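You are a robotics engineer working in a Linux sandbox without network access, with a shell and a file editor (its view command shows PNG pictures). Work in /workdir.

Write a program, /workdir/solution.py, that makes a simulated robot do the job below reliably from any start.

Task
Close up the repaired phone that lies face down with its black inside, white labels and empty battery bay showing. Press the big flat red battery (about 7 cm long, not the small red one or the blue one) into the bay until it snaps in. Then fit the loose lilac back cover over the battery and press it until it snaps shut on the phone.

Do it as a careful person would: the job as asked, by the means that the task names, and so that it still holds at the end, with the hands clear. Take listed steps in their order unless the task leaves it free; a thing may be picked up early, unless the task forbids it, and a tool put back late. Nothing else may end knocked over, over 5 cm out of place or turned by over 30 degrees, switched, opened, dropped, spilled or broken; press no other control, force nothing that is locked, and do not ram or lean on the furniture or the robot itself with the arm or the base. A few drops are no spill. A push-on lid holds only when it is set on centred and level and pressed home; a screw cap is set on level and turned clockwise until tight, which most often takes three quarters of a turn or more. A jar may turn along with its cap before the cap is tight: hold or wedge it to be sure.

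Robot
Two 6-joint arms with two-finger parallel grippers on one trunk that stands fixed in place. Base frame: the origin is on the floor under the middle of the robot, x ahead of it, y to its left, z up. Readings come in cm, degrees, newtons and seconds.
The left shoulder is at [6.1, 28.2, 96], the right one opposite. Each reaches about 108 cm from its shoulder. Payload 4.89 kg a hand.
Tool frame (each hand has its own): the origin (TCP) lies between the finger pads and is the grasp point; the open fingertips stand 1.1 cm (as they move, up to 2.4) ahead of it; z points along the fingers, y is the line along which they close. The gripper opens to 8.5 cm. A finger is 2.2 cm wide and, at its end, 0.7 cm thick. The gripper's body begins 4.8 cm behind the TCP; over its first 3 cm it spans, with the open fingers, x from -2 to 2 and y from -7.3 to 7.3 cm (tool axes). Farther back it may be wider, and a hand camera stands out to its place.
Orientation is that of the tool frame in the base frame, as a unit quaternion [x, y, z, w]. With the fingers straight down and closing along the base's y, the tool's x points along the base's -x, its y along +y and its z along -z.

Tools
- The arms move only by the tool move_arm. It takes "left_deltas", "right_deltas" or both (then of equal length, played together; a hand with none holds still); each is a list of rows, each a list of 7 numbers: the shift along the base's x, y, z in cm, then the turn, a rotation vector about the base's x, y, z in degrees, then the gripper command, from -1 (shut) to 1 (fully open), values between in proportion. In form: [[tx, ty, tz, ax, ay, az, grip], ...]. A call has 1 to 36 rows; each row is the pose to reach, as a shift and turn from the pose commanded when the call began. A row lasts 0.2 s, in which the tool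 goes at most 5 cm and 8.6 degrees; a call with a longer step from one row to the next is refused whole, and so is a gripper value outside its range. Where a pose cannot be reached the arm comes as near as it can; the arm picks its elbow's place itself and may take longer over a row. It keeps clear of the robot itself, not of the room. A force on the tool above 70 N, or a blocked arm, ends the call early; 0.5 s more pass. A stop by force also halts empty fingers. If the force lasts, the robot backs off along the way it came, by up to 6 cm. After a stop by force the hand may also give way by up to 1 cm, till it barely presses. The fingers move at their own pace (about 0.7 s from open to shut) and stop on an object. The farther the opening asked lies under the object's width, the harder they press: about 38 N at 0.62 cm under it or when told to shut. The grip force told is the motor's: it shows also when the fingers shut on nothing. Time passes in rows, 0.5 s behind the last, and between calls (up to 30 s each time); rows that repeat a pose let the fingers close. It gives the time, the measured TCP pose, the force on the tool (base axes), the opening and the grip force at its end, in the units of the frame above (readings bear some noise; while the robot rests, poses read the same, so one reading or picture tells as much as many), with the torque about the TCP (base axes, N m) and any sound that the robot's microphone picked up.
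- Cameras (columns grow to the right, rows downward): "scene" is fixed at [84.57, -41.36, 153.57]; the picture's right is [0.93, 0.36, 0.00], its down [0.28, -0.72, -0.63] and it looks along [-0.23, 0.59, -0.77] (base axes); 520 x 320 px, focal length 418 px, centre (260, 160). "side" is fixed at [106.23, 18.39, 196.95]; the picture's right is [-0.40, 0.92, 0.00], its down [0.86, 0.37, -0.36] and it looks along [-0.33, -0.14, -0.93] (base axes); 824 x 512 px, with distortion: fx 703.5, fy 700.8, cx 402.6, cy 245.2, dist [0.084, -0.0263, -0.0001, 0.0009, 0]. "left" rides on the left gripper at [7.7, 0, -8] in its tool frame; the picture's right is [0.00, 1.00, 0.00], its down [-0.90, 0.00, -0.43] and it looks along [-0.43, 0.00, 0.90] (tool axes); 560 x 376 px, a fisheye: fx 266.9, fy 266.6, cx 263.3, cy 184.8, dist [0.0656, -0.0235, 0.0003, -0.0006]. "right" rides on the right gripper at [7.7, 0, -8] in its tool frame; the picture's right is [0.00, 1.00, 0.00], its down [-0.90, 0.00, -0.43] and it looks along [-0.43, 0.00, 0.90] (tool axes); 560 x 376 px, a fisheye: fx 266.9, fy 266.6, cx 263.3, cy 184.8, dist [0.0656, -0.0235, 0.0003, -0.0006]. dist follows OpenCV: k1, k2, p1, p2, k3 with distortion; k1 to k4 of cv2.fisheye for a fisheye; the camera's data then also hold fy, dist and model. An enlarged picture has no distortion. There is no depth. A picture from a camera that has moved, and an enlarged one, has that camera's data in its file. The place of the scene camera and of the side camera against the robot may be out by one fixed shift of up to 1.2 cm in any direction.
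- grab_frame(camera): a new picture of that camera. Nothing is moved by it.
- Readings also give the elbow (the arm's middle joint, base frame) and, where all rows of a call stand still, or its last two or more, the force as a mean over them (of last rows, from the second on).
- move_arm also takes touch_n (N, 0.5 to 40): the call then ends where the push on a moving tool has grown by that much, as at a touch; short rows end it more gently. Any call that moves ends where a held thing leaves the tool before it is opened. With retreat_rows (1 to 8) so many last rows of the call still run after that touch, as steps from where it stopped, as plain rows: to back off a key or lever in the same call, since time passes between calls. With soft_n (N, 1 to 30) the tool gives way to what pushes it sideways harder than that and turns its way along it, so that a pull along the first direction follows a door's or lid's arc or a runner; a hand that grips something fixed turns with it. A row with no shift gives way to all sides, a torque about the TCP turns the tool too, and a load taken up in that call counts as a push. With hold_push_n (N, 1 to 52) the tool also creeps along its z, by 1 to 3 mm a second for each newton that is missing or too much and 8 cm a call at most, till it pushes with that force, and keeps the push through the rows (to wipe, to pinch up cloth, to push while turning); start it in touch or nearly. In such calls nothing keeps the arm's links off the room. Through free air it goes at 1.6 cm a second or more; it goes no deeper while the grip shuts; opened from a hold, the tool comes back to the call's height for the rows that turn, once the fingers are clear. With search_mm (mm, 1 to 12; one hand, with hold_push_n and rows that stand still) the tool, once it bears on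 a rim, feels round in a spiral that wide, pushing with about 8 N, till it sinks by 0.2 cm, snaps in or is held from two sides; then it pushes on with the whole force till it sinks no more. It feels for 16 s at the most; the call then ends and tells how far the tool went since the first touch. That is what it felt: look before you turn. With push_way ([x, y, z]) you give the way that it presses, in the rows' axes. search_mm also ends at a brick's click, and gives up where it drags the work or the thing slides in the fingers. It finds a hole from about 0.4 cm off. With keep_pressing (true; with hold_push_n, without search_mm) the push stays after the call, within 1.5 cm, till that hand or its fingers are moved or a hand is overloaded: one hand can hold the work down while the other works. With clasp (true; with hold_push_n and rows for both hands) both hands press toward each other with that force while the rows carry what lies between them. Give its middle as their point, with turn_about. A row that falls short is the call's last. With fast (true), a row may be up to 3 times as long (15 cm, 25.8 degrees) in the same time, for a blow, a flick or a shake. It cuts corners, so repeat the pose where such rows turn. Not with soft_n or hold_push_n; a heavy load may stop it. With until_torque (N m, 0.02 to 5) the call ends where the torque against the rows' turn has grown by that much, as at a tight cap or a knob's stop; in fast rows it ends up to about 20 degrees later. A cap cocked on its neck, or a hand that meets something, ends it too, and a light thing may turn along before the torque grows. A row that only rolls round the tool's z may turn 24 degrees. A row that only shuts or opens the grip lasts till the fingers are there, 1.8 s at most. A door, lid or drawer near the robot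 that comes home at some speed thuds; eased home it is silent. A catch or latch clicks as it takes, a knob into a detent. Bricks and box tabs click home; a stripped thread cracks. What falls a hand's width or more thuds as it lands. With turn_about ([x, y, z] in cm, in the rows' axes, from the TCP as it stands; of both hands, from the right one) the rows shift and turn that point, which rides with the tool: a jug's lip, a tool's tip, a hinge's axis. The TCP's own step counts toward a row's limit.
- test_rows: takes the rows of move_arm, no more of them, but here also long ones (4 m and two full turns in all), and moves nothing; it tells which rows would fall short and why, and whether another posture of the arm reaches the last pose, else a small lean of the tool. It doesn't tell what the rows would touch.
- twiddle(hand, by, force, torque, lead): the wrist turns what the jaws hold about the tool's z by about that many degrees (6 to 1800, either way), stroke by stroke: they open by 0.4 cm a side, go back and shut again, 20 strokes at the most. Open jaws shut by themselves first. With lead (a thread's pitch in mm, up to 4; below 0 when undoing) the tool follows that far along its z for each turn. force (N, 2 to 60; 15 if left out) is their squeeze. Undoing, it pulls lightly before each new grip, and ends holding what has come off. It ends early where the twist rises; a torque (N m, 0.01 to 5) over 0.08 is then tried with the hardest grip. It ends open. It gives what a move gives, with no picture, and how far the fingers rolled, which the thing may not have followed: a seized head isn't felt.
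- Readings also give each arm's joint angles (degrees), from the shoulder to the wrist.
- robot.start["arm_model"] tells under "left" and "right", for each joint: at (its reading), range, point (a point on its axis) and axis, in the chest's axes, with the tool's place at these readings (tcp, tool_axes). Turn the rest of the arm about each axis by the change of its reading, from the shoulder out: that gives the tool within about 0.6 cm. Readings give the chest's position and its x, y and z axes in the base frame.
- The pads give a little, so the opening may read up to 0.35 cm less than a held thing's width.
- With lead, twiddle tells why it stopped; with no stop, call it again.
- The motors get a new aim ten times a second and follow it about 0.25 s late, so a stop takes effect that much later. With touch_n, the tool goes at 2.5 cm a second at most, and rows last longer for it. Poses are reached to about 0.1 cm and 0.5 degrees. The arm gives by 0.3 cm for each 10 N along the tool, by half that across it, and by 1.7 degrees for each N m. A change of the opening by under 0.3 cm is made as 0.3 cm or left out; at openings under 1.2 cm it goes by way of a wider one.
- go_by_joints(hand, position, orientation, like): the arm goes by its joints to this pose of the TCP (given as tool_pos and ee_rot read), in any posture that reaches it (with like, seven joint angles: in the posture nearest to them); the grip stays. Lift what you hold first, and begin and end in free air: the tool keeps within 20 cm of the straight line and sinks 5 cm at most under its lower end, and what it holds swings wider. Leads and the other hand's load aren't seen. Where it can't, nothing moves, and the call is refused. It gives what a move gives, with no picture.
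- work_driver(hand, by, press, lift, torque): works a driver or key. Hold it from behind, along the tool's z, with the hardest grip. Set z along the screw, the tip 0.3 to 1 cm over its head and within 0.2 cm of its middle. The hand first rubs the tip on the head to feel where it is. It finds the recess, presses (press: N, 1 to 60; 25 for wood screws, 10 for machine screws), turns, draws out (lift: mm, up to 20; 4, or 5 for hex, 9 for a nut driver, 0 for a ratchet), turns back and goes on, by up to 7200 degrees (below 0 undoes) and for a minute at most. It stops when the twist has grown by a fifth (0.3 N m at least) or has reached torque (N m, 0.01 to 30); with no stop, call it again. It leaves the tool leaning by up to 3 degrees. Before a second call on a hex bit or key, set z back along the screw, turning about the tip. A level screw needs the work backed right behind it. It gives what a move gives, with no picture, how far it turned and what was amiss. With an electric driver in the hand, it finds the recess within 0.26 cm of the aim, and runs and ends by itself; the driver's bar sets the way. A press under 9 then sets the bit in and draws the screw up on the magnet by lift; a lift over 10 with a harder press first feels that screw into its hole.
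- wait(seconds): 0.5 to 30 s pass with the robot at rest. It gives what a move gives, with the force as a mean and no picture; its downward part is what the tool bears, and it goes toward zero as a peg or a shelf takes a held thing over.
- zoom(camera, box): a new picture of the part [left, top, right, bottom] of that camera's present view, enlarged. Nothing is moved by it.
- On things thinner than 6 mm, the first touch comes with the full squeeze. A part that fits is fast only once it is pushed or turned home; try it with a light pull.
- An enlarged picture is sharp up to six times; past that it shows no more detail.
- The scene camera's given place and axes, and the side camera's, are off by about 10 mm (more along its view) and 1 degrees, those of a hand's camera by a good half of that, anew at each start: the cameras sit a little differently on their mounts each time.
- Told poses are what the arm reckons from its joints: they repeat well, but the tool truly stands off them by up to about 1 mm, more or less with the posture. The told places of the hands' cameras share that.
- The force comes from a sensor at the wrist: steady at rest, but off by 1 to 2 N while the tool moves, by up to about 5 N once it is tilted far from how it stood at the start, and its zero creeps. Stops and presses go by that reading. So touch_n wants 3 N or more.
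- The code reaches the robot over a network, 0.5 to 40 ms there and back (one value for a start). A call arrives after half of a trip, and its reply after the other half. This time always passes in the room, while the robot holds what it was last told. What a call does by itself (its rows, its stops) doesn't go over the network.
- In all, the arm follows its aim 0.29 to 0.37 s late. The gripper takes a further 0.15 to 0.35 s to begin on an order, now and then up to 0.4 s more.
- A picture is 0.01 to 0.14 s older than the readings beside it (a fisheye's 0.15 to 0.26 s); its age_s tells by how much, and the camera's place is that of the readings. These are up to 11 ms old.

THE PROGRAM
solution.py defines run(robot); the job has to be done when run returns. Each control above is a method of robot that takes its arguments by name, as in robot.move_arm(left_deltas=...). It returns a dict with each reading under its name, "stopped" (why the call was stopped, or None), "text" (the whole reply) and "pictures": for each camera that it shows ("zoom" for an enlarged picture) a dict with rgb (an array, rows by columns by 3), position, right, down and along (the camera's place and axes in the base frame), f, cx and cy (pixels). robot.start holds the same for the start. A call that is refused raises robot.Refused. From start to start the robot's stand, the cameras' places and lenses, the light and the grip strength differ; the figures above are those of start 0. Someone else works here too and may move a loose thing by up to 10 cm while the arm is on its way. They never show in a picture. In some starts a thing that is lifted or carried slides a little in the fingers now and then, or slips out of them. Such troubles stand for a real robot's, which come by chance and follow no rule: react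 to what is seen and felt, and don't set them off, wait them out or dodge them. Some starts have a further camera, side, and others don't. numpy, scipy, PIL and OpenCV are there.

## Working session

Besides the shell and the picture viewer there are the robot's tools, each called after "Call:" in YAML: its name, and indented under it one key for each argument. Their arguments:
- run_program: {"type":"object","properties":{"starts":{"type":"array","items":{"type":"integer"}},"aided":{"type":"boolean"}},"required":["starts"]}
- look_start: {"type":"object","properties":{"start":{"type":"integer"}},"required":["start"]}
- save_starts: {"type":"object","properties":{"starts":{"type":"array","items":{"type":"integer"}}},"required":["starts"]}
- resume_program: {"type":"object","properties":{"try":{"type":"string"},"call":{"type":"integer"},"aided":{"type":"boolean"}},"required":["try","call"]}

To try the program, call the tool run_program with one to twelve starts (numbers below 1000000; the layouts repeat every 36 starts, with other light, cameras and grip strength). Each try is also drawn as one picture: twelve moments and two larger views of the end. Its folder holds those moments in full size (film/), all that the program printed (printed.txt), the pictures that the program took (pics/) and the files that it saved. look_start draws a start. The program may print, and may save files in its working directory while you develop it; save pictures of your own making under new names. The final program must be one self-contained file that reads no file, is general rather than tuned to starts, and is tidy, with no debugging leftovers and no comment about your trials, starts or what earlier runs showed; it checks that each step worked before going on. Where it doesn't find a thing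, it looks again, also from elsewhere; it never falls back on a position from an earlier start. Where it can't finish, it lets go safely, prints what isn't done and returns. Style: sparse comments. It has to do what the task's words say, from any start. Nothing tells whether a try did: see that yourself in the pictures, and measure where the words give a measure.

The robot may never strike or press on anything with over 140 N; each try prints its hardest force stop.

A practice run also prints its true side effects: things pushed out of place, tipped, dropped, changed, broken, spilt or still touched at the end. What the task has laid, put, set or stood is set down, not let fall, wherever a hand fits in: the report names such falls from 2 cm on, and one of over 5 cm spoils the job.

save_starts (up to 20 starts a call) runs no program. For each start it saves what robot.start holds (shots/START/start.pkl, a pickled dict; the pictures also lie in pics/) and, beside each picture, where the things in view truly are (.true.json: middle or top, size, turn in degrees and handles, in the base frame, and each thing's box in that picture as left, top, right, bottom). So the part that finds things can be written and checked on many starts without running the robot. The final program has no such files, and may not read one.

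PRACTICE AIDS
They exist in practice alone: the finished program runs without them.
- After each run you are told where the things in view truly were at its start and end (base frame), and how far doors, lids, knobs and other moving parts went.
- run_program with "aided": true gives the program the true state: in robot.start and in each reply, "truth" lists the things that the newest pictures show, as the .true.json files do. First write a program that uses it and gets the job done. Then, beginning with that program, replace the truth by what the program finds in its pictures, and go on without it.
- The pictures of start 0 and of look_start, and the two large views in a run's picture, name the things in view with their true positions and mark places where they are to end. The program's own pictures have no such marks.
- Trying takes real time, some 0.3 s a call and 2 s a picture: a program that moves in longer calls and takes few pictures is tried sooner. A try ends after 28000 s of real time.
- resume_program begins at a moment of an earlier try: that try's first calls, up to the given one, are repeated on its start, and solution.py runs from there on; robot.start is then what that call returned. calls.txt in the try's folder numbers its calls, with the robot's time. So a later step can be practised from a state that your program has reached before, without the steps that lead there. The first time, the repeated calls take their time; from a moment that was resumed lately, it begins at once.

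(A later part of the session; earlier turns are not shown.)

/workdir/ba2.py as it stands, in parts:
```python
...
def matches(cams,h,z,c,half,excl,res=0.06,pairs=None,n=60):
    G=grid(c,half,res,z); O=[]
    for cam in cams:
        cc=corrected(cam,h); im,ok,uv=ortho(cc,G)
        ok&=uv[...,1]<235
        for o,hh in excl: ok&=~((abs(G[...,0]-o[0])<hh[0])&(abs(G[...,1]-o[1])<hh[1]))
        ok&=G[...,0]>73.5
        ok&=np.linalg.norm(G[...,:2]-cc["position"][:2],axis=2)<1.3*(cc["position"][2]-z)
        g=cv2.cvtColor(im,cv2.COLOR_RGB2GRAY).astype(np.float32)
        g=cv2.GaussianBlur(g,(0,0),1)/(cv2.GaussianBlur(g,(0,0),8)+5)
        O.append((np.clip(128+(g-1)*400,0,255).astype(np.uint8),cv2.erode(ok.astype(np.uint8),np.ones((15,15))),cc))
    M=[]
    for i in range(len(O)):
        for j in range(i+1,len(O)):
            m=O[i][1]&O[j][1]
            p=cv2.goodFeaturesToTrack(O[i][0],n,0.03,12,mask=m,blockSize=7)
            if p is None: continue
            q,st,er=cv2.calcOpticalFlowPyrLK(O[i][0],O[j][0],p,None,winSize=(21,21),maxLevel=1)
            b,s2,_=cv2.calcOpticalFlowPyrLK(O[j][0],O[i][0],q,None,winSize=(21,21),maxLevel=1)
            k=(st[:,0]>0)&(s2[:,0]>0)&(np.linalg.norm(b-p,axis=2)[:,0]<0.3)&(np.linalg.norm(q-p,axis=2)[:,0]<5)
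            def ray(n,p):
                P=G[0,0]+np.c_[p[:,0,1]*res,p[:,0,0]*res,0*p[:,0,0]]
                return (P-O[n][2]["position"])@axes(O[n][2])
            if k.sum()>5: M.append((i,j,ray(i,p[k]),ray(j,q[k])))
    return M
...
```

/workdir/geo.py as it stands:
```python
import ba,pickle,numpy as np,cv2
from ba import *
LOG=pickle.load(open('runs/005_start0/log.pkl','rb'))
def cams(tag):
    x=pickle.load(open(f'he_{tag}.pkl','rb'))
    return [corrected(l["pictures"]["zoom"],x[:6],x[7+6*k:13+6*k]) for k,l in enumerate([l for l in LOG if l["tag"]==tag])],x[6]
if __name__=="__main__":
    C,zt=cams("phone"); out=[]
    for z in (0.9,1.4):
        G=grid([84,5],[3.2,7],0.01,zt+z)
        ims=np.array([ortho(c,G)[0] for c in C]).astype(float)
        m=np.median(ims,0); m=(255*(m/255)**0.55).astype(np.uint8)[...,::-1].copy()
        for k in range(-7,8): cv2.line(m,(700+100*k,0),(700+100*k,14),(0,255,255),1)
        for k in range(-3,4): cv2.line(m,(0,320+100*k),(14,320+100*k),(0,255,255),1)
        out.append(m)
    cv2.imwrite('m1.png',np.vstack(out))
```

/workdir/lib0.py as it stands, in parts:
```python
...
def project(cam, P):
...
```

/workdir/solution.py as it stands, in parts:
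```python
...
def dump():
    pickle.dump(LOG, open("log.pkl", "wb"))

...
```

View /workdir/m1.png

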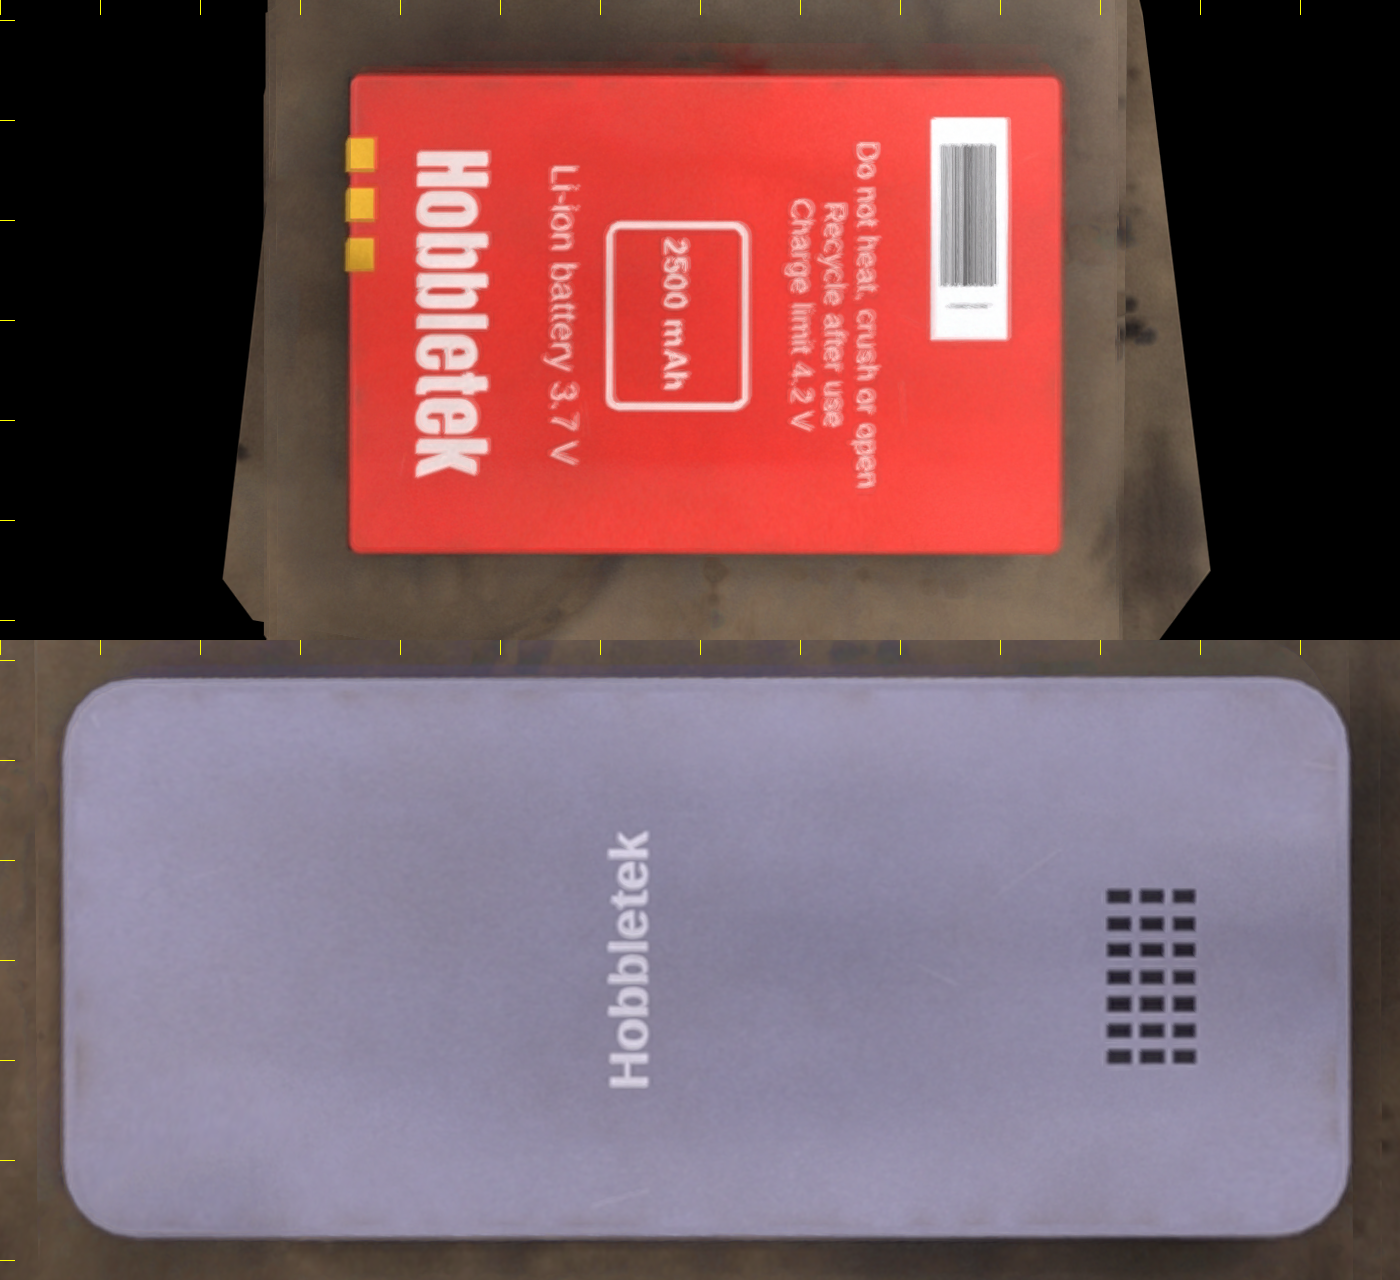

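```bash
cd /workdir; cat > fitm.py <<'E'
# measure feature geometry: triangulate each straight edge (offset, height) from the bundle-adjusted zooms
from geo import *
from scipy.ndimage import map_coordinates, gaussian_filter1d
def chan(rgb,k):
    r=rgb.astype(np.float32)
    return {"red":r[...,0]-r[...,1],"g":r[...,1],"b":r[...,2],"y":r[...,0]-r[...,2]}[k]
def W(c,zt,P): return np.c_[c[0]-P[:,1],c[1]+P[:,0],zt+P[:,2]]
def edge(C,zt,c,ax,val,lo,hi,z,sgn,ch,outline=False,rng=0.09):
    rows=[]
    for cam in C:
        s=np.linspace(-rng,rng,73); t=np.linspace(lo,hi,25)
        P=np.zeros((len(s),len(t),3)); P[...,ax]=val+s[:,None]; P[...,1-ax]=t; P[...,2]=z
        uv=project(cam,W(c,zt,P.reshape(-1,3)))-.5
        if uv.min()<1 or uv.max()>558: continue
        pr=map_coordinates(chan(cam["rgb"],ch),uv.T[::-1],order=3).reshape(len(s),-1).mean(1)
        d=gaussian_filter1d(pr,4,order=1)*sgn; k=d.argmax()
        cp=[cam["position"][1]-c[1],c[0]-cam["position"][0],cam["position"][2]-zt]
        slope=(cp[ax]-val)/(cp[2]-z)
        if outline and slope*-sgn>0.02: continue
        if 3<k<69: 
            w=np.maximum(d-d[k]*.5,0); w[abs(np.arange(73)-k)>12]=0
            rows.append((slope,val+(w*s).sum()/w.sum()))
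    r=np.array(rows)
    if len(r)<2: return r
    A=np.c_[np.ones(len(r)),-r[:,0]]; x=np.linalg.lstsq(np.r_[A,[[0,.05]]],np.r_[r[:,1],0],rcond=None)[0]
    return "pos %.3f z %.3f | at given z %.3f sd %.3f n %d"%(x[0],z+x[1],np.median(r[:,1]),np.std(r[:,1]),len(r))
def rect(name,C,zt,c,u0,u1,v0,v1,z,sg,ch,m=0.1,**k):
    print(name)
    print("  u0",edge(C,zt,c,0,u0,v0+m,v1-m,z,sg,ch,**k)); print("  u1",edge(C,zt,c,0,u1,v0+m,v1-m,z,-sg,ch,**k))
    print("  v0",edge(C,zt,c,1,v0,u0+m,u1-m,z,sg,ch,**k)); print("  v1",edge(C,zt,c,1,v1,u0+m,u1-m,z,-sg,ch,**k))
def blob(C,zt,c,u,v,z,r=0.25):
    rows=[]
    for cam in C:
        g=np.mgrid[-r:r:51j,-r:r:51j].reshape(2,-1).T
        P=np.c_[g+[u,v],np.full(len(g),z)]
        uv=project(cam,W(c,zt,P))-.5
        a=map_coordinates(chan(cam["rgb"],"g"),uv.T[::-1],order=1); m=a>(a.max()+np.median(a))/2
        cp=np.array([cam["position"][1]-c[1]-u,c[0]-cam["position"][0]-v])/(cam["position"][2]-zt-z)
        rad=np.sqrt(m.mean()*4*r*r/np.pi)
        rows.append([*P[m,:2].mean(0),*cp,rad])
    r=np.array(rows); r=r[r[:,4]>.94*np.median(r[:,4])]
    A=np.r_[np.c_[np.ones(len(r)),np.zeros(len(r)),-r[:,2]],np.c_[np.zeros(len(r)),np.ones(len(r)),-r[:,3]]]
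    x=np.linalg.lstsq(A,np.r_[r[:,0],r[:,1]],rcond=None)[0]
    print("blob",x+[0,0,z],"r",np.median(r[:,4]).round(3),len(r),np.std(A@x-np.r_[r[:,0],r[:,1]]).round(3))
C,zt=cams("phone"); c=[84.005,5.055]
for u in (-5.86,5.86):
    for v in (-2.16,2.16): blob(C,zt,c,u,v,0.95)
rect("label",C,zt,c,-.41,2.92,-1.83,1.83,.9,1,"g")
rect("sim2",C,zt,c,-3.41,-.98,.39,1.81,.9,1,"g")
rect("sim1",C,zt,c,-3.41,-.98,-1.80,-.39,.9,1,"g")
rect("sticker",C,zt,c,-5.87,-4.73,-.8,1.61,1.4,1,"g")
C,zt=cams("battery"); c=[83.935,-11.94]
rect("bat",C,zt,c,-3.56,3.56,-2.39,2.39,.47,1,"red",m=.3,outline=True)
rect("label",C,zt,c,2.25,3.04,-.26,1.96,.47,1,"g")
rect("frame",C,zt,c,-1,.45,-.96,.92,.47,1,"g",m=.2,rng=.06)
C,zt=cams("cover"); c=[83.98,22.065]
rect("cover",C,zt,c,-6.435,6.435,-2.8,2.8,.48,1,"b",m=1,outline=True)
rect("grille",C,zt,c,4.0,4.89,-1.05,.69,.48,-1,"b",m=0.02,rng=.07)
E
python3 fitm.py
```

```text
blob [-5.862 -2.116  1.079] r 0.164 6 0.007
blob [-5.869  2.176  1.069] r 0.163 7 0.007
blob [ 5.822 -2.111  1.072] r 0.163 7 0.012
blob [5.815 2.186 1.064] r 0.163 7 0.013
label
  u0 pos -0.438 z 0.945 | at given z -0.437 sd 0.022 n 9
  u1 pos 2.899 z 0.931 | at given z 2.906 sd 0.018 n 9
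  v0 pos -1.801 z 0.949 | at given z -1.825 sd 0.022 n 9
  v1 pos 1.862 z 0.946 | at given z 1.847 sd 0.021 n 9
sim2
  u0 pos -3.428 z 0.950 | at given z -3.439 sd 0.024 n 9
  u1 pos -1.015 z 0.945 | at given z -1.017 sd 0.021 n 9
  v0 pos 0.421 z 0.972 | at given z 0.401 sd 0.028 n 9
  v1 pos 1.829 z 0.955 | at given z 1.816 sd 0.023 n 9
sim1
  u0 pos -3.425 z 0.952 | at given z -3.436 sd 0.026 n 9
  u1 pos -1.011 z 0.947 | at given z -1.010 sd 0.022 n 9
  v0 pos -1.775 z 0.969 | at given z -1.805 sd 0.028 n 9
  v1 pos -0.366 z 0.952 | at given z -0.386 sd 0.022 n 9
sticker
  u0 pos -5.876 z 1.453 | at given z -5.896 sd 0.028 n 9
  u1 pos -4.775 z 1.408 | at given z -4.777 sd 0.019 n 9
  v0 pos -0.779 z 1.475 | at given z -0.806 sd 0.031 n 9
  v1 pos 1.622 z 1.475 | at given z 1.605 sd 0.030 n 9
bat
  u0 pos -3.572 z 0.480 | at given z -3.576 sd 0.008 n 6
  u1 pos 3.543 z 0.487 | at given z 3.552 sd 0.009 n 7
  v0 pos -2.390 z 0.482 | at given z -2.397 sd 0.011 n 9
  v1 pos 2.372 z 0.569 | at given z 2.382 sd 0.009 n 5
label
  u0 pos 2.226 z 0.517 | at given z 2.241 sd 0.022 n 9
  u1 pos 3.004 z 0.518 | at given z 3.021 sd 0.022 n 9
  v0 pos -0.249 z 0.511 | at given z -0.256 sd 0.016 n 9
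  v1 pos 1.967 z 0.508 | at given z 1.966 sd 0.014 n 9
frame
  u0 pos -1.004 z 0.518 | at given z -1.003 sd 0.021 n 9
  u1 pos 0.419 z 0.514 | at given z 0.426 sd 0.020 n 9
  v0 pos -0.948 z 0.511 | at given z -0.959 sd 0.016 n 9
  v1 pos 0.930 z 0.506 | at given z 0.925 sd 0.015 n 9
cover
  u0 pos -6.449 z 0.454 | at given z -6.439 sd 0.007 n 4
  u1 pos 6.428 z 0.476 | at given z 6.425 sd 0.003 n 3
  v0 pos -2.793 z 0.466 | at given z -2.784 sd 0.011 n 5
  v1 pos 2.783 z 0.580 | at given z 2.806 sd 0.011 n 3
grille
  u0 pos 3.997 z 0.496 | at given z 4.001 sd 0.008 n 5
  u1 pos 4.880 z 0.498 | at given z 4.889 sd 0.008 n 5
  v0 pos -1.061 z 0.468 | at given z -1.051 sd 0.012 n 5
  v1 pos 0.687 z 0.480 | at given z 0.690 sd 0.009 n 5
```

```bash
cd /workdir; cat > core.py <<'E'
"""Snap the red battery into the open phone, then snap the back cover on.

Lengths are in cm. Poses are 4x4 matrices in the base frame. A part's own frame lies in the middle of
its underside: x along it toward the phone's speaker end, y across it, z up.
"""
import cv2
import numpy as np
from scipy.ndimage import gaussian_filter1d, map_coordinates
from scipy.optimize import least_squares
from scipy.spatial.transform import Rotation

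inv = np.linalg.inv
norm = np.linalg.norm


# ---------------------------------------------------------------- geometry

def pose(position=(0, 0, 0), turn=(0, 0, 0)):
    """Pose from a position and a rotation vector in degrees."""
    T = np.eye(4)
    T[:3, :3] = Rotation.from_rotvec(turn, degrees=True).as_matrix()
    T[:3, 3] = position
    return T


def turn_of(T):
    return Rotation.from_matrix(T[:3, :3]).as_rotvec(degrees=True)


def apply(T, points):
    return np.asarray(points, float) @ T[:3, :3].T + T[:3, 3]


def shifted(T, shift):
    return pose(shift) @ T


def heading_of(T):
    return np.degrees(np.arctan2(T[1, 0], T[0, 0]))


def slope_of(T):
    return np.degrees(np.arccos(np.clip(T[2, 2], -1, 1)))


def tool_pose(position, heading, lean=0.0):
    """Fingers down, the camera on the side of heading, the fingers leaning toward that side."""
    return pose(position, (0, 0, heading)) @ pose(turn=(0, -lean, 0)) @ pose(turn=(180, 0, 0))


def fingertip(opening):
    """How far the fingertips stand ahead of the TCP: they swing on a link as the jaws close."""
    return np.sqrt(5.715 ** 2 - (opening / 2 - 0.55) ** 2) - 3.275


# ---------------------------------------------------------------- cameras

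class View:
    """A hand camera's picture; mount corrects the camera's told pose."""

    def __init__(self, picture, mount):
        self.rgb = picture["rgb"]
        self.size = np.array(self.rgb.shape[1::-1])
        self.focal = np.array([picture["f"], picture.get("fy", picture["f"])])
        self.centre = np.array([picture["cx"], picture["cy"]]) - 0.5
        self.fisheye = picture["dist"] if picture.get("model") == "fisheye" else None
        axes = np.column_stack([picture["right"], picture["down"], picture["along"]])
        self.told = pose(picture["position"], Rotation.from_matrix(axes).as_rotvec(degrees=True))
        self.pose = self.told @ mount

    def _bend(self, angle):
        return angle * np.polyval([*self.fisheye[::-1], 1], angle ** 2)

    def project(self, points):
        p = apply(inv(self.pose), points)
        if self.fisheye is None:
            return self.centre + self.focal * p[..., :2] / np.maximum(p[..., 2:], 1e-3)
        r = norm(p[..., :2], axis=-1, keepdims=True) + 1e-9
        return self.centre + self.focal * p[..., :2] / r * self._bend(np.minimum(np.arctan2(r, p[..., 2:]), 1.5))

    def rays(self, pixels):
        """Unit rays of a fisheye picture, in the camera's frame."""
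        q = (pixels - self.centre) / self.focal
        r = norm(q, axis=1, keepdims=True) + 1e-9
        angles = np.linspace(0, 1.5, 600)
        angle = np.interp(r, self._bend(angles), angles)
        return np.hstack([np.sin(angle) * q / r, np.cos(angle)])

    def inside(self, pixels, margin=2):
        return np.all((pixels >= margin) & (pixels < self.size - margin), axis=-1)

    def channel(self, name):
        r, g, b = np.moveaxis(self.rgb.astype(np.float32), -1, 0)
        return {"redness": r - g, "green": g, "blue": b}[name]


def features(view):
    grey = cv2.createCLAHE(3.0, (8, 6)).apply(cv2.cvtColor(view.rgb, cv2.COLOR_RGB2GRAY))
    keys, words = cv2.SIFT_create(2500, contrastThreshold=0.02, enable_precise_upscale=True).detectAndCompute(grey, None)
    return np.array([k.pt for k in keys]), words


def shared_rays(a, b, seen_a, seen_b):
    """Rays to the features in both views, without those that ride along with the camera."""
    pairs = cv2.BFMatcher().knnMatch(seen_a[1], seen_b[1], k=2)
    i, j = np.array([(m.queryIdx, m.trainIdx) for m, n in pairs if m.distance < 0.8 * n.distance]).reshape(-1, 2).T
    moved = norm(seen_a[0][i] - seen_b[0][j], axis=1) > 5
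    return a.rays(seen_a[0][i[moved]]), b.rays(seen_b[0][j[moved]])


def transfer_error(Ta, Tb, rays_a, rays_b, height):
    """Angle (radians) by which rays miss each other if their features lie on a level plane."""
    d = rays_a @ Ta[:3, :3].T
    points = Ta[:3, 3] + d * (height - Ta[2, 3]) / np.minimum(d[:, 2:], -0.05)
    p = apply(inv(Tb), points)
    return p / norm(p, axis=1, keepdims=True) - rays_b


def calibrate(views):
    """The camera's mounting error and the bench's height, from the bench's grain in several views.

    The first two views differ by a shift alone. Also gives the number of features that agree.
    """
    seen = [features(v) for v in views]
    links = [(a, b, *shared_rays(views[a], views[b], seen[a], seen[b]))
             for b in range(len(views)) for a in range(b)]

    def errors(x, links):
        mount = pose(x[:3], x[3:6])
        return [transfer_error(views[a].told @ mount, views[b].told @ mount, p, q, x[6]) for a, b, p, q in links]

    heights = views[0].told[2, 3] - np.arange(12, 60, 0.25)
    votes = [np.exp(-(norm(errors([0] * 6 + [z], links[:1])[0], axis=1) / 0.015) ** 2).sum() for z in heights]
    x = np.array([0.0] * 6 + [heights[np.argmax(votes)]])
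    for gate in (0.15, 0.04, 0.012, 0.006):
        near = [norm(e, axis=1) < gate for e in errors(x, links)]
        kept = [(a, b, p[k], q[k]) for (a, b, p, q), k in zip(links, near)]
        x = least_squares(lambda y: np.r_[np.vstack(errors(y, kept)).ravel() * 4 / gate, y[:6] / 0.7], x,
                          loss="cauchy").x
    return pose(x[:3], x[3:6]), x[6], [int(k.sum()) for k in near]


# ---------------------------------------------------------------- the parts' looks

def rectangle(x0, x1, y0, y1, z, radius=0.0, spacing=0.15):
    """Rows of point and outward normal round a rectangle with rounded corners."""
    rows, inset = [], max(radius, 0.12)
    for x in np.arange(x0 + inset, x1 - inset, spacing):
        rows += [(x, y0, z, 0, -1, 0), (x, y1, z, 0, 1, 0)]
    for y in np.arange(y0 + inset, y1 - inset, spacing):
        rows += [(x0, y, z, -1, 0, 0), (x1, y, z, 1, 0, 0)]
    return np.array(rows)


def circle(x, y, z, radius, count=16):
    a = np.linspace(0, 2 * np.pi, count, endpoint=False)
    normals = np.column_stack([np.cos(a), np.sin(a), 0 * a])
    return np.hstack([[x, y, z] + radius * normals, normals])


class Edges:
    """Edge points of a part; sign is 1 where the inside is the brighter in that channel."""

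    def __init__(self, rows, channel, sign=1, outline=False):
        self.points, self.normals = rows[:, :3], rows[:, 3:]
        self.channel, self.sign, self.outline = channel, sign, outline


class Part:
    """patches paint the part from above, for the coarse search: (x0, x1, y0, y1, shade)."""

    def __init__(self, name, size, channel, ground, patches, edges):
        self.name, self.edges = name, edges
        self.length, self.width, self.height = size
        self.channel, self.ground, self.patches = channel, ground, patches

    def corners(self, T, margin=0.0):
        x, y = self.length / 2 + margin, self.width / 2 + margin
        return apply(T, [(a * x, b * y, z) for a in (-1, 1) for b in (-1, 1) for z in (0, self.height)])

    def template(self, cell, heading):
        half = np.abs(self.corners(pose(turn=(0, 0, heading)), 1.0)).max(axis=0)[:2]
        n = np.ceil(half / cell).astype(int)
        x, y = np.mgrid[-n[0]:n[0] + 1, -n[1]:n[1] + 1] * cell
        c, s = np.cos(np.radians(heading)), np.sin(np.radians(heading))
        x, y = c * x + s * y, c * y - s * x
        image = np.full(x.shape, self.ground, np.float32)
        for x0, x1, y0, y1, shade in self.patches:
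            image[(x > x0) & (x < x1) & (y > y0) & (y < y1)] = shade
        mask = (abs(x) < self.length / 2 + 1.0) & (abs(y) < self.width / 2 + 1.0)
        return cv2.GaussianBlur(image, (0, 0), 0.8), mask.astype(np.float32)


BATTERY_LABEL = (2.24, 3.02, -0.24, 1.975)
BATTERY = Part("battery", (7.12, 4.77, 0.5), "redness", 0.0,
               [(-3.56, 3.56, -2.385, 2.385, 1.0), (*BATTERY_LABEL, 0.0), (-2.9, -2.2, -1.6, 1.6, 0.4)],
               [Edges(rectangle(-3.56, 3.56, -2.385, 2.385, 0.48, spacing=0.2), "redness", outline=True),
                Edges(rectangle(*BATTERY_LABEL, 0.51, spacing=0.1), "green"),
                Edges(rectangle(-0.99, 0.435, -0.94, 0.94, 0.51, radius=0.2), "green")])

GRILLE = (4.005, 4.89, -1.06, 0.685)
COVER = Part("cover", (12.87, 5.59, 0.48), "blue", 0.0,
             [(-6.435, 6.435, -2.795, 2.795, 1.0), (*GRILLE, 0.4)],
             [Edges(rectangle(-6.435, 6.435, -2.795, 2.795, 0.47, radius=0.8, spacing=0.2), "blue", outline=True),
              Edges(np.array([(x, y, 0.48, n, 0, 0) for x, n in ((4.005, -1), (4.89, 1)) for y in np.linspace(-0.99, 0.615, 7)]
                             + [(x, y, 0.48, 0, n, 0) for y, n in ((-1.06, -1), (0.685, 1)) for x in (4.12, 4.45, 4.78)]), "blue", -1)])

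BAY_LABELS = [(-0.415, 2.922, -1.83, 1.83), (-3.403, -0.99, 0.39, 1.8), (-3.403, -0.99, -1.8, -0.39)]
STICKER = (-5.85, -4.75, -0.81, 1.59)
SCREWS = Edges(np.vstack([circle(x, y, 1.07, 0.16) for x in (-5.842, 5.842) for y in (-2.147, 2.147)]), "green")
PHONE = Part("phone", (12.6, 5.4, 1.44), "green", 0.4,
             [(-6.3, 6.3, -2.7, 2.7, 0.0), (*BAY_LABELS[0], 1.0), (*BAY_LABELS[1], 0.6), (*BAY_LABELS[2], 0.6), (*STICKER, 0.4)],
             [Edges(np.vstack([rectangle(*r, 0.95, spacing=0.2) for r in BAY_LABELS]), "green"), SCREWS])


def candidates(view, part, bench, count=3, cell=0.25):
    """Poses at which the view, redrawn from above, looks most like the part."""
    z = bench + part.height
    reach = min(1.8 * (view.pose[2, 3] - z), 45)
    origin = view.pose[:2, 3] - reach
    x, y = np.mgrid[:2 * reach:cell, :2 * reach:cell]
    pixels = view.project(np.stack([x + origin[0], y + origin[1], np.full_like(x, z)], -1)).astype(np.float32)
    image = cv2.remap(cv2.GaussianBlur(view.channel(part.channel), (0, 0), 1.0), pixels[..., 0], pixels[..., 1],
                      cv2.INTER_LINEAR, borderMode=cv2.BORDER_REPLICATE)
    best, best_heading = np.zeros(image.shape), np.zeros(image.shape)
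    for heading in range(0, 360, 5):
        template, mask = part.template(cell, heading)
        template = (template - (template * mask).sum() / mask.sum()) * mask
        mean = cv2.filter2D(image, -1, mask / mask.sum())
        spread = np.maximum(cv2.filter2D(image * image, -1, mask / mask.sum()) - mean * mean, 0)
        score = cv2.filter2D(image, -1, template) / (norm(template) * np.sqrt(mask.sum() * (spread + 60)))
        best_heading[score > best] = heading
        best = np.maximum(best, score)
    best[~view.inside(pixels)] = 0
    found = []
    for _ in range(count):
        i = np.unravel_index(best.argmax(), best.shape)
        if best[i] > 0.4:
            found.append((best[i], pose((x[i] + origin[0], y[i] + origin[1], bench), (0, 0, best_heading[i]))))
        best[np.hypot(x - x[i], y - y[i]) < 4] = 0
    return found


def find_edges(view, image, edges, T, span):
    """The strongest step of the right sign across each edge point, within span (cm)."""
    points, normals = apply(T, edges.points), edges.normals @ T[:3, :3].T
    pixels = view.project(points)
    along = view.project(points + 0.02 * np.cross(T[:3, 2], normals)) - pixels
    along /= norm(along, axis=1, keepdims=True)
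    across = along[:, ::-1] * [1, -1]
    scale = np.sum((view.project(points + 0.02 * normals) - pixels) * across, axis=1) / 0.02
    across *= np.sign(scale)[:, None]
    usable = view.inside(pixels, 4)
    if edges.outline:  # where a side face shows, the outline is not the top's edge
        usable &= np.sum((view.pose[:3, 3] - points) * normals, axis=1) < 0.3
    steps = np.arange(-1, 1.001, 0.025)[None] * (span * abs(scale)[:, None] + 2)
    samples = (pixels[:, None, None] + steps[..., None, None] * across[:, None, None]
               + np.array([-1, 0, 1])[:, None] * along[:, None, None])
    profile = map_coordinates(image, [samples[..., 1], samples[..., 0]], order=1, mode="nearest").mean(axis=2)
    pitch = steps[:, 1] - steps[:, 0]
    slope = -edges.sign * gaussian_filter1d(profile, max(0.8 / np.median(pitch), 0.7), order=1, mode="nearest") / pitch[:, None]
    k = slope[:, 1:-1].argmax(axis=1) + 1
    a, b, c = (slope[np.arange(len(k)), k + d] for d in (-1, 0, 1))
    peak = (b >= a) & (b >= c) & (b > 2.5)
    offset = steps[np.arange(len(k)), k] + pitch * np.clip(0.5 * (c - a) / np.maximum(2 * b - a - c, 1e-6), -1, 1)
    good = usable & peak & (b > 0.25 * np.median(b[usable]) if usable.any() else False)
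    return edges.points[good], (pixels + offset[:, None] * across)[good], across[good], abs(scale[good]), usable.sum()


def fit(view, part, guess, spans=(0.4, 0.2, 0.1, 0.06), give=(0.05, 0.2), sway=10.0):
    """Refine a pose on the part's edges. Gives the pose and the share of each set of edges that agrees.

    give is how far the height (cm) and the slope (degrees) may be off the guess.
    """
    images = {e.channel: cv2.GaussianBlur(view.channel(e.channel), (0, 0), 0.6) for e in part.edges}
    loose = np.array([sway, sway, give[0], give[1], give[1], sway * 10])
    x = np.zeros(6)
    for span in spans:
        found = [find_edges(view, images[e.channel], e, guess @ pose(x[:3], x[3:]), span) for e in part.edges]
        points, pixels, across, scale = (np.concatenate([f[k] for f in found]) for k in range(4))
        if len(points) < 12:
            return guess, np.zeros(len(found))

        def misses(y):
            return np.sum((view.project(apply(guess @ pose(y[:3], y[3:]), points)) - pixels) * across, axis=1) / scale

        for _ in range(4):
            weight = 1 / np.sqrt(1 + (misses(x) / (span / 5)) ** 2) / (span / 2)
            x = least_squares(lambda y: np.r_[misses(y) * weight, y / loose], x, method="lm").x
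    agree = np.split(abs(misses(x)) < 0.02 + 0.4 / scale, np.cumsum([len(f[0]) for f in found])[:-1])
    return guess @ pose(x[:3], x[3:]), np.array([a.sum() / max(f[4], 0.5 * len(e.points)) for a, f, e in zip(agree, found, part.edges)])
E
cat > t1.py <<'E'
import pickle,time
from core import *
np.set_printoptions(precision=3,suppress=True,linewidth=200)
LOG=pickle.load(open('runs/005_start0/log.pkl','rb'))
for tag,part,arm in (("battery",BATTERY,"right"),("cover",COVER,"left"),("phone",PHONE,"left")):
    x=pickle.load(open(f'he_{tag}.pkl','rb')); H=pose(x[:3],x[3:6])
    raws=[View(l["pictures"][arm],H) for l in LOG if l["tag"]==tag+":raw"]
    zs=[View(l["pictures"]["zoom"],H) for l in LOG if l["tag"]==tag]
    for r,z in zip(raws,zs):
        t=time.time(); c=candidates(r,part,78.0); t1=time.time()
        T,q=fit(z,part,c[0][1]); T2,q2=fit(z,part,c[0][1]@pose(turn=(0,0,180))); T3,q3=fit(z,part,T,give=(1,10))
        print(tag,np.array([a[0] for a in c]),c[0][1][:2,3],round(heading_of(c[0][1])),"|",T[:3,3],round(heading_of(T),2),q,q2,"|",T3[:3,3],round(slope_of(T3),2),"%.2f %.2f"%(t1-t,time.time()-t1))
LOG=[l for l in pickle.load(open('runs/006_start0/log.pkl','rb')) if l["tag"].endswith(":raw")]
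V=[View(LOG[k]["pictures"]["left"],np.eye(4)) for k in (0,19,21,22,23)]
t=time.time(); H,z,n=calibrate(V); print(H[:3,3],turn_of(H),z,n,time.time()-t)
E
python3 t1.py
```

```text
battery [0.962 0.43 ] [ 83.934 -11.954] 90 | [ 83.954 -11.948  78.01 ] 89.9 [0.963 1.    1.   ] [0.938 0.058 0.382] | [ 83.953 -11.949  78.013] 0.09 1.23 0.54
battery [0.95  0.433] [ 83.966 -11.831] 90 | [ 83.956 -11.945  77.976] 89.9 [0.948 1.    1.   ] [0.914 0.038 0.647] | [ 83.952 -11.942  77.986] 0.24 1.14 0.44
battery [0.959] [ 83.938 -11.933] 90 | [ 83.949 -11.954  77.977] 89.91 [0.946 1.    1.   ] [0.946 0.038 0.647] | [ 83.948 -11.951  77.984] 0.35 0.96 0.45
battery [0.87  0.513 0.436] [ 83.945 -11.906] 90 | [ 83.936 -11.964  78.013] 89.96 [0.966 1.    1.   ] [0.957 0.038 0.441] | [ 83.935 -11.964  78.017] 0.64 1.40 0.63
battery [0.909 0.508 0.455] [ 83.978 -11.894] 90 | [ 83.932 -11.932  78.047] 89.96 [0.957 1.    1.   ] [0.957 0.019 0.471] | [ 83.928 -11.93   78.068] 0.98 2.53 0.50
battery [0.921] [ 83.701 -11.977] 90 | [ 83.93  -11.947  78.001] 89.85 [0.951 1.    1.   ] [0.938 0.115 0.441] | [ 83.93  -11.947  78.   ] 0.08 0.60 0.46
battery [0.927 0.436 0.403] [ 83.831 -11.804] 90 | [ 83.927 -11.912  78.022] 89.91 [1. 1. 1.] [1.    0.115 0.676] | [ 83.924 -11.916  78.029] 0.09 0.95 0.49
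battery [0.942 0.425 0.402] [ 84.063 -11.877] 90 | [ 83.929 -11.942  78.032] 89.93 [1. 1. 1.] [1.    0.038 0.529] | [ 83.929 -11.944  78.036] 0.02 0.94 0.38
battery [0.945] [ 83.944 -11.908] 90 | [ 83.938 -11.95   78.058] 89.88 [1. 1. 1.] [1.    0.038 0.618] | [ 83.938 -11.954  78.062] 0.15 0.56 0.50
cover [0.935 0.526 0.513] [84.036 22.126] 90 | [83.97  22.067 78.024] 89.97 [1. 1.] [1. 0.] | [83.971 22.065 78.026] 0.15 1.41 0.39
cover [0.938 0.586 0.571] [83.899 22.129] 90 | [83.993 22.047 78.01 ] 90.06 [1. 1.] [1. 0.] | [83.992 22.045 78.01 ] 0.15 1.45 0.39
cover [0.909 0.604 0.548] [83.838 21.833] 90 | [83.949 22.042 77.994] 90.03 [1. 1.] [1. 0.] | [83.949 22.041 77.993] 0.09 1.95 0.43
cover [0.973 0.56  0.529] [83.854 21.989] 90 | [83.954 22.078 78.032] 89.99 [1. 1.] [1. 0.] | [83.955 22.077 78.034] 0.12 0.83 0.52
cover [0.945 0.584 0.556] [84.078 22.036] 90 | [84.019 22.096 77.967] 90.07 [1. 1.] [1. 0.] | [84.019 22.096 77.971] 0.34 1.64 0.55
phone [0.793 0.536 0.522] [83.817  4.895] 90 | [83.948  5.049 78.009] 90.06 [1. 1.] [0.235 1.   ] | [83.951  5.05  78.008] 0.22 1.61 0.57
phone [0.772 0.463 0.446] [83.89   4.848] 90 | [83.961  5.054 78.034] 90.06 [1. 1.] [0.257 1.   ] | [83.961  5.053 78.038] 0.14 1.49 0.61
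phone [0.776 0.536 0.511] [83.966  4.612] 90 | [84.001  5.011 78.011] 90.07 [1.    0.906] [0.449 0.141] | [84.003  5.011 78.012] 0.12 1.48 0.51
phone [0.678 0.623 0.525] [84.108  5.016] 90 | [83.957  5.027 78.003] 90.05 [1. 1.] [0.272 1.   ] | [83.958  5.027 78.004] 0.05 1.67 0.49
phone [0.712 0.537 0.502] [84.127  5.055] 90 | [83.959  5.038 78.026] 90.06 [1. 1.] [0.228 1.   ] | [83.96   5.036 78.034] 0.18 4.21 0.53
phone [0.788 0.54  0.5  ] [83.566  4.894] 90 | [83.95   5.065 78.033] 90.1 [1.    0.766] [0.243 0.312] | [83.952  5.066 78.036] 0.23 0.89 0.54
phone [0.781 0.528 0.469] [83.902  5.229] 90 | [83.98   5.098 77.994] 90.06 [1. 1.] [0.25 1.  ] | [83.98   5.101 77.999] 0.31 1.35 0.47
phone [0.814 0.482 0.463] [83.952  5.257] 90 | [83.999  5.078 77.997] 90.07 [1.    0.969] [0.206 0.969] | [84.     5.083 78.007] 0.25 1.17 0.47
phone [0.746 0.495 0.437] [83.909  5.587] 90 | [83.993  5.051 77.952] 90.07 [0.868 0.594] [0.265 0.031] | [83.993  5.049 77.951] 0.22 0.82 0.53
[-0.325 -0.351 -1.195] [ 0.836 -0.069 -0.27 ] 78.0698580958581 [506, 457, 405, 198, 229, 128, 131, 180, 97, 251] 3.0398898124694824
```

```bash
cd /workdir; cat > arm.py <<'E'


# ---------------------------------------------------------------- arms

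class Arm:
    """One arm and its camera. aim is the pose last commanded."""

    def __init__(self, robot, name):
        self.robot, self.name = robot, name
        self.side = 1 if name == "left" else -1
        self.state = robot.start
        self.aim = self.pose
        self.home = self.pose
        self.opening = 8.5
        self.mount = np.eye(4)
        self.bench = None
        self.lens = View(robot.start["pictures"][name], self.mount)
        self.camera = inv(self.pose) @ self.lens.told
        self.base = np.add(robot.start["arm_model"][name]["point"][0], robot.start["chest position"])

    @property
    def pose(self):
        turn = Rotation.from_quat(self.state[self.name + "_ee_rot"]).as_rotvec(degrees=True)
        return pose(self.state[self.name + "_tool_pos"], turn)

    @property
    def width(self):
        return self.state[self.name + "_width"]

    @property
    def force(self):
        return np.array(self.state[self.name + "_contact_force"], float)

    def _row(self, T, share=1.0):
        shift, turn = T[:3, 3] - self.aim[:3, 3], turn_of(T @ inv(self.aim))
        return [float(v) for v in (*shift * share, *turn * share, np.clip(self.opening / 4.25 - 1, -1, 1))]

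    def go(self, T=None, opening=None, step=4.0, rest=1, **options):
        """Move in a straight line, step cm a row. Gives why the move was stopped, if it was."""
        T = self.aim if T is None else T
        if opening is not None:
            self.opening = opening
        whole = np.array(self._row(T))
        count = int(np.clip(np.ceil(max(norm(whole[:3]) / step, norm(whole[3:6]) / 8)), 1, 36 - rest))
        rows = [self._row(T, min(k / count, 1)) for k in range(1, count + rest + 1)]
        self.state = self.robot.move_arm(**{self.name + "_deltas": rows}, **options)
        if self.state["stopped"]:
            share = (self.pose[:3, 3] - self.aim[:3, 3]) @ whole[:3] / max(whole[:3] @ whole[:3], 1e-9)
            share = np.clip(share, 0, 1)
            self.aim = pose(self.aim[:3, 3] + share * whole[:3], share * whole[3:6]) @ pose(turn=turn_of(self.aim))
        else:
            self.aim = T
        return self.state["stopped"]

    def reaches(self, poses, spare=1.5):
        """Whether the arm gets to all these poses with some stretch to spare."""
        rows = []
        for T in poses:
            out = (T[:3, 3] - self.base) * [1, 1, 0]
            rows.append(self._row(shifted(T, spare * out / norm(out))))
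        r = self.robot.test_rows(**{self.name + "_deltas": rows})
        return "would fall short" not in r["text"]

    def picture(self):
        return View(self.robot.grab_frame(camera=self.name)["pictures"][self.name], self.mount)

    def close_up(self, points):
        """An enlarged view of the points."""
        self.lens.pose = self.pose @ self.camera @ self.mount
        pixels = np.clip(self.lens.project(points), 0, self.lens.size)
        low, high = np.floor(pixels.min(axis=0)), np.ceil(pixels.max(axis=0))
        if min(high - low) < 12:
            return self.picture()
        box = [int(v) for v in (*low, *high)]
        return View(self.robot.zoom(camera=self.name, box=box)["pictures"]["zoom"], self.mount)
E
cat > dbg.py <<'E'


import pickle
np.set_printoptions(precision=3, suppress=True, linewidth=200)
class Spy:
    def __init__(s, robot):
        s.r, s.log, s.n = robot, [], 0
        s.start, s.Refused = robot.start, robot.Refused
    def __getattr__(s, name):
        def call(**kw):
            r = getattr(s.r, name)(**kw); s.n += 1
            s.log.append((name, kw, r))
            return r
        return call
def show(T): return "%s h%.2f s%.2f" % (T[:3, 3], heading_of(T), slope_of(T))
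def extra(r):
    return [l for l in r["text"].split("\n") if not l.startswith(("left", "right", "chest", "t:"))]
def truth(r, *names):
    return [(t["name"][:7], t["centre"], t["yaw"], t["tilt"], t["foot_top_z"]) for t in r.get("truth", []) if any(n in t["name"] for n in names)]
def survey(A):
    s = A.side; views = []
    for p, heading, lean in (((76, 32 * s, 99), 180, 0), ((76, 18 * s, 99), 180, 0), ((80, 22 * s, 97), 180 + 90 * s, 20), ((80, 20 * s, 89), 180 + 90 * s, 0)):
        A.go(tool_pose(p, heading, lean), rest=2)
        views.append(A.picture())
    A.mount, A.bench, n = calibrate(views)
    for v in views: v.pose = v.told @ A.mount
    print(A.name, A.mount[:3, 3], turn_of(A.mount), A.bench, n)
    return views
def hold_pose(part, lean, clear, opening, along=0.0):
    T = tool_pose((0, 0, 0), 0, lean)
    corner = apply(T, [(-1.1 * np.sign(lean), 0, fingertip(opening))])[0]
    middle = apply(T, [(0, 0, fingertip(opening))])[0]
    return shifted(T, (along - (corner[0] + middle[0]) / 2, 0, clear - corner[2]))
def see(A, part, T, **k):
    v = A.close_up(part.corners(T, 0.6))
    T, q = fit(v, part, T, **k)
    print(" see", part.name, show(T), q)
    return T
E
cat core.py arm.py dbg.py - > solution.py <<'E'

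def run(robot):
    robot = Spy(robot)
    try: main(robot)
    finally: pickle.dump(robot.log, open("log.pkl", "wb"))

def main(robot):
    A = Arm(robot, "right")
    V = survey(A)
    B = candidates(V[2], BATTERY, A.bench)[0][1]; P = candidates(V[2], PHONE, A.bench)[0][1]
    print(show(B), show(P))
    lean = 15
    G = hold_pose(BATTERY, lean, 0.2, 4.77)
    print(robot.test_rows(right_deltas=[A._row(B @ G)])["text"])
    A.go(shifted(B @ G, (0, 0, 4)), opening=6.5, rest=2)
    B = see(A, BATTERY, B)
    if candidates(A.picture(), BATTERY, A.bench)[0][1][0, 1] * B[0, 1] < 0: print("flip?")
    A.go(shifted(B @ G, (0, 0, 0.3)))
    print(A.go(shifted(B @ G, (0, 0, -1.0)), step=0.1, touch_n=3, rest=0), A.force)
    low = apply(A.pose, [(-1.1, 0, fingertip(A.width))])[0][2]
    print("bench by touch", low, "by eye", B[2, 3])
    A.go(shifted(B @ G, (0, 0, low - B[2, 3])))
    A.go(opening=0, rest=5); print("width", A.width, A.force, A.state["right_gripper_force"], extra(A.state))
    B = see(A, BATTERY, B, give=(0.05, 2))
    held = inv(A.pose) @ B
    print("held vs plan", show(held @ G), show(G @ held))
    A.go(shifted(A.aim, (0, 0, 2)), step=1)
    seat = pose((-0.40, 0, 0.95))
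    A.go(P @ seat @ pose((-7, 0, 1.2)) @ inv(held), step=2, rest=2)
    P = see(A, PHONE, P)
    B = see(A, BATTERY, A.pose @ held, give=(0.05, 2)); held = inv(A.pose) @ B
    A.go(P @ seat @ pose((0, 0, 0.8)) @ inv(held), step=2, rest=2)
    v = A.close_up(PHONE.corners(P, 0.3))
    print("hover call", robot.n)
    B, q = fit(v, BATTERY, A.pose @ held, give=(0.05, 0.5))
    P2, q2 = fit(v, Part("s", (1, 1, 1), 0, 0, 0, [SCREWS]), P, spans=(0.15, 0.1, 0.06), give=(0.02, 0.05))
    print("rel", show(inv(P @ seat) @ B), q, "by screws", show(inv(P2 @ seat) @ B), q2)
    print(A.go(shifted(A.aim, (0, 0, -1.2)), step=0.1, touch_n=4, rest=0), A.force, A.pose[:3, 3])
    v = A.close_up(PHONE.corners(P, 0.3))
    B, q = fit(v, BATTERY, A.pose @ held, give=(0.1, 2))
    P2, q2 = fit(v, Part("s", (1, 1, 1), 0, 0, 0, [SCREWS]), P, spans=(0.15, 0.1, 0.06), give=(0.02, 0.05))
    print("rel", show(inv(P @ seat) @ B), q, "by screws", show(inv(P2 @ seat) @ B), q2, truth(A.state, "battery"))
    A.go(opening=6, rest=4); print(extra(A.state), truth(A.state, "battery"))
    A.go(shifted(A.aim, (0, 0, 4)), rest=2)
    v = A.close_up(PHONE.corners(P, 0.3))
    B, q = fit(v, BATTERY, B, give=(0.3, 5))
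    P2, q2 = fit(v, Part("s", (1, 1, 1), 0, 0, 0, [SCREWS]), P, spans=(0.15, 0.1, 0.06), give=(0.02, 0.05))
    print("rel", show(inv(P2 @ seat) @ B), q, q2)
    A.go(opening=0, rest=4)
    A.go(P @ seat @ hold_pose(BATTERY, 10, 1.3, 0, 0.55))
    print(A.go(shifted(A.aim, (0, 0, -1.2)), step=0.1, touch_n=4, rest=0), A.force, A.pose[:3, 3])
    for k in range(12):
        A.go(shifted(A.aim, (0, 0, -0.15)), rest=1)
        print(A.force, A.pose[:3, 3], extra(A.state), truth(A.state, "battery"))
    A.go(shifted(A.aim, (0, 0, 6)), opening=0, rest=2)
    A.go(opening=8.5, rest=4)
    v = A.close_up(PHONE.corners(P, 0.3))
    B, q = fit(v, BATTERY, B, give=(0.3, 5))
    P2, q2 = fit(v, Part("s", (1, 1, 1), 0, 0, 0, [SCREWS]), P, spans=(0.15, 0.1, 0.06), give=(0.02, 0.05))
    print("rel", show(inv(P2 @ seat) @ B), q, q2)
E
```

```text
(no output)
```

Call:
run_program:
  starts: [0]
  aided: true

```text
start 0: the program ran to its end; ended at 65 s after 46 calls; force stops 0; side effects: none; picture: runs/007_start0/film.png
truly, at the start (base frame, cm): rear housing middle [84.0, 5.0, 79.1], turned -90.0 degrees; phone battery middle [84.0, -12.0, 78.2], turned -90.0 degrees; back cover middle [84.0, 22.0, 78.2], turned -90.0 degrees; keypad phone middle [84.0, 5.0, 78.4], turned -90.0 degrees
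truly, at the end (base frame, cm): rear housing middle [84.0, 5.0, 79.1], turned -90.0 degrees; soldering iron middle [102.0, -28.4, 81.1], turned -10.0 degrees; iron rest middle [102.3, -26.8, 80.0], turned -98.0 degrees; phone battery middle [87.7, -13.2, 78.2], turned -100.0 degrees; iron cord middle [101.2, -1.4, 78.6]; screw dish middle [114.5, -20.0, 78.7], turned -90.0 degrees; brass wool middle [112.5, -30.0, 79.4]; brass wool pot middle [112.5, -30.0, 79.5], turned -90.0 degrees; station heat knob middle [109.9, 1.4, 80.7], turned to -120.0 degrees (shut -120.0, open 120.0); soldering station middle [113.8, -0.7, 80.5], turned -148.0 degrees; SIM adapter middle [108.2, 2.3, 78.1], turned 4.0 degrees; speaker board middle [97.5, -40.0, 78.1], turned -90.0 degrees; solder dispenser middle [121.0, -26.5, 78.6], turned -82.0 degrees; plastic card middle [111.6, 5.6, 78.0], turned -178.0 degrees; keypad phone middle [84.0, 5.0, 78.4], turned -90.0 degrees; lid middle [120.1, 4.4, 80.5], turned -90.0 degrees
truly, parts that move: station heat knob turns from -120 (shut) to 120 (open) degrees: -120 at the start, -120 to -120 on the way, -120 at the end; station power switch turns from -10 (shut) to 10 (open) degrees: -10 at the start, -10 to -10 on the way, -10 at the end
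0 [114.858 -19.517  78.022] h0.00 s0.00
every row is in reach
 see battery [ 83.983 -11.912  78.125] h90.14 s0.08 [0.946 1.    1.   ]
stopped in row 13 (right hand): the force on the tool changed by as much as was asked; the commanded pose now lies on the row's line, as far along as the tool got [-0.7 -0.4  0.8]
bench by touch 77.98818311469182 by eye 78.12488448673689
width 4.77 [-0.4  0.1 -0.4] 37.8 []
 see battery [ 83.967 -11.933  78.139] h90.13 s0.29 [0.72 1.   1.  ]
held vs plan [-0.035 -0.031 -0.101] h-0.04 s0.38 [-0.056  0.047  0.088] h0.14 s0.35
 see phone [114.84  -19.543  78.025] h-0.46 s0.01 [0.117 0.   ]
 see battery [ 89.864 -14.062  80.082] h66.85 s0.72 [0.022 0.058 0.118]
hover call 23
rel [-14.354   2.938   0.919] h38.70 s0.32 [0. 0. 0.] by screws [-14.315   3.125   0.922] h38.03 s0.31 [0.172]
None [ 0.2 -0.4  0.3] [100.29 -16.17  81.2 ]
rel [-14.3     3.02   -0.231] h38.69 s0.28 [0. 0. 0.] by screws [-14.295   2.716  -0.23 ] h39.34 s0.28 [0.188] [('phone b', [87.7, -13.2, 78.2], -100.0, 0, [78.0, 78.5])]
[] [('phone b', [87.7, -13.2, 78.2], -100.0, 0, [78.0, 78.5])]
rel [-14.3     3.02   -0.231] h38.69 s0.28 [0. 0. 0.] [0.]
None [-0.3  0.  -0.2] [100.13 -16.22  83.98]
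[-0.5  0.2 -0.2] [100.13 -16.24  83.86] [] [('phone b', [87.7, -13.2, 78.2], -100.0, 0, [78.0, 78.5])]
[-0.3 -0.2 -0.2] [100.07 -16.25  83.69] [] [('phone b', [87.7, -13.2, 78.2], -100.0, 0, [78.0, 78.5])]
[ 0.2 -0.6  0.8] [100.08 -16.27  83.47] [] [('phone b', [87.7, -13.2, 78.2], -100.0, 0, [78.0, 78.5])]
[ 0.1 -1.   0.1] [100.07 -16.24  83.38] [] [('phone b', [87.7, -13.2, 78.2], -100.0, 0, [78.0, 78.5])]
[ 0.1 -1.1  0.5] [100.06 -16.25  83.18] [] [('phone b', [87.7, -13.2, 78.2], -100.0, 0, [78.0, 78.5])]
[-0.2 -0.9  0.3] [100.08 -16.24  83.1 ] [] [('phone b', [87.7, -13.2, 78.2], -100.0, 0, [78.0, 78.5])]
[-0.1 -0.8  0.6] [100.08 -16.25  82.92] [] [('phone b', [87.7, -13.2, 78.2], -100.0, 0, [78.0, 78.5])]
[ 0.4 -0.5  0.9] [100.07 -16.25  82.73] [] [('phone b', [87.7, -13.2, 78.2], -100.0, 0, [78.0, 78.5])]
[ 0.  -0.8  0.1] [100.06 -16.25  82.65] [] [('phone b', [87.7, -13.2, 78.2], -100.0, 0, [78.0, 78.5])]
[-0.1 -0.7  0.3] [100.05 -16.25  82.42] [] [('phone b', [87.7, -13.2, 78.2], -100.0, 0, [78.0, 78.5])]
[-0.3 -0.8  0.1] [100.08 -16.25  82.32] [] [('phone b', [87.7, -13.2, 78.2], -100.0, 0, [78.0, 78.5])]
[ 0.1 -0.2  0.3] [100.05 -16.23  82.12] [] [('phone b', [87.7, -13.2, 78.2], -100.0, 0, [78.0, 78.5])]
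rel [-14.3     3.02   -0.231] h38.69 s0.28 [0. 0. 0.] [0.]
```

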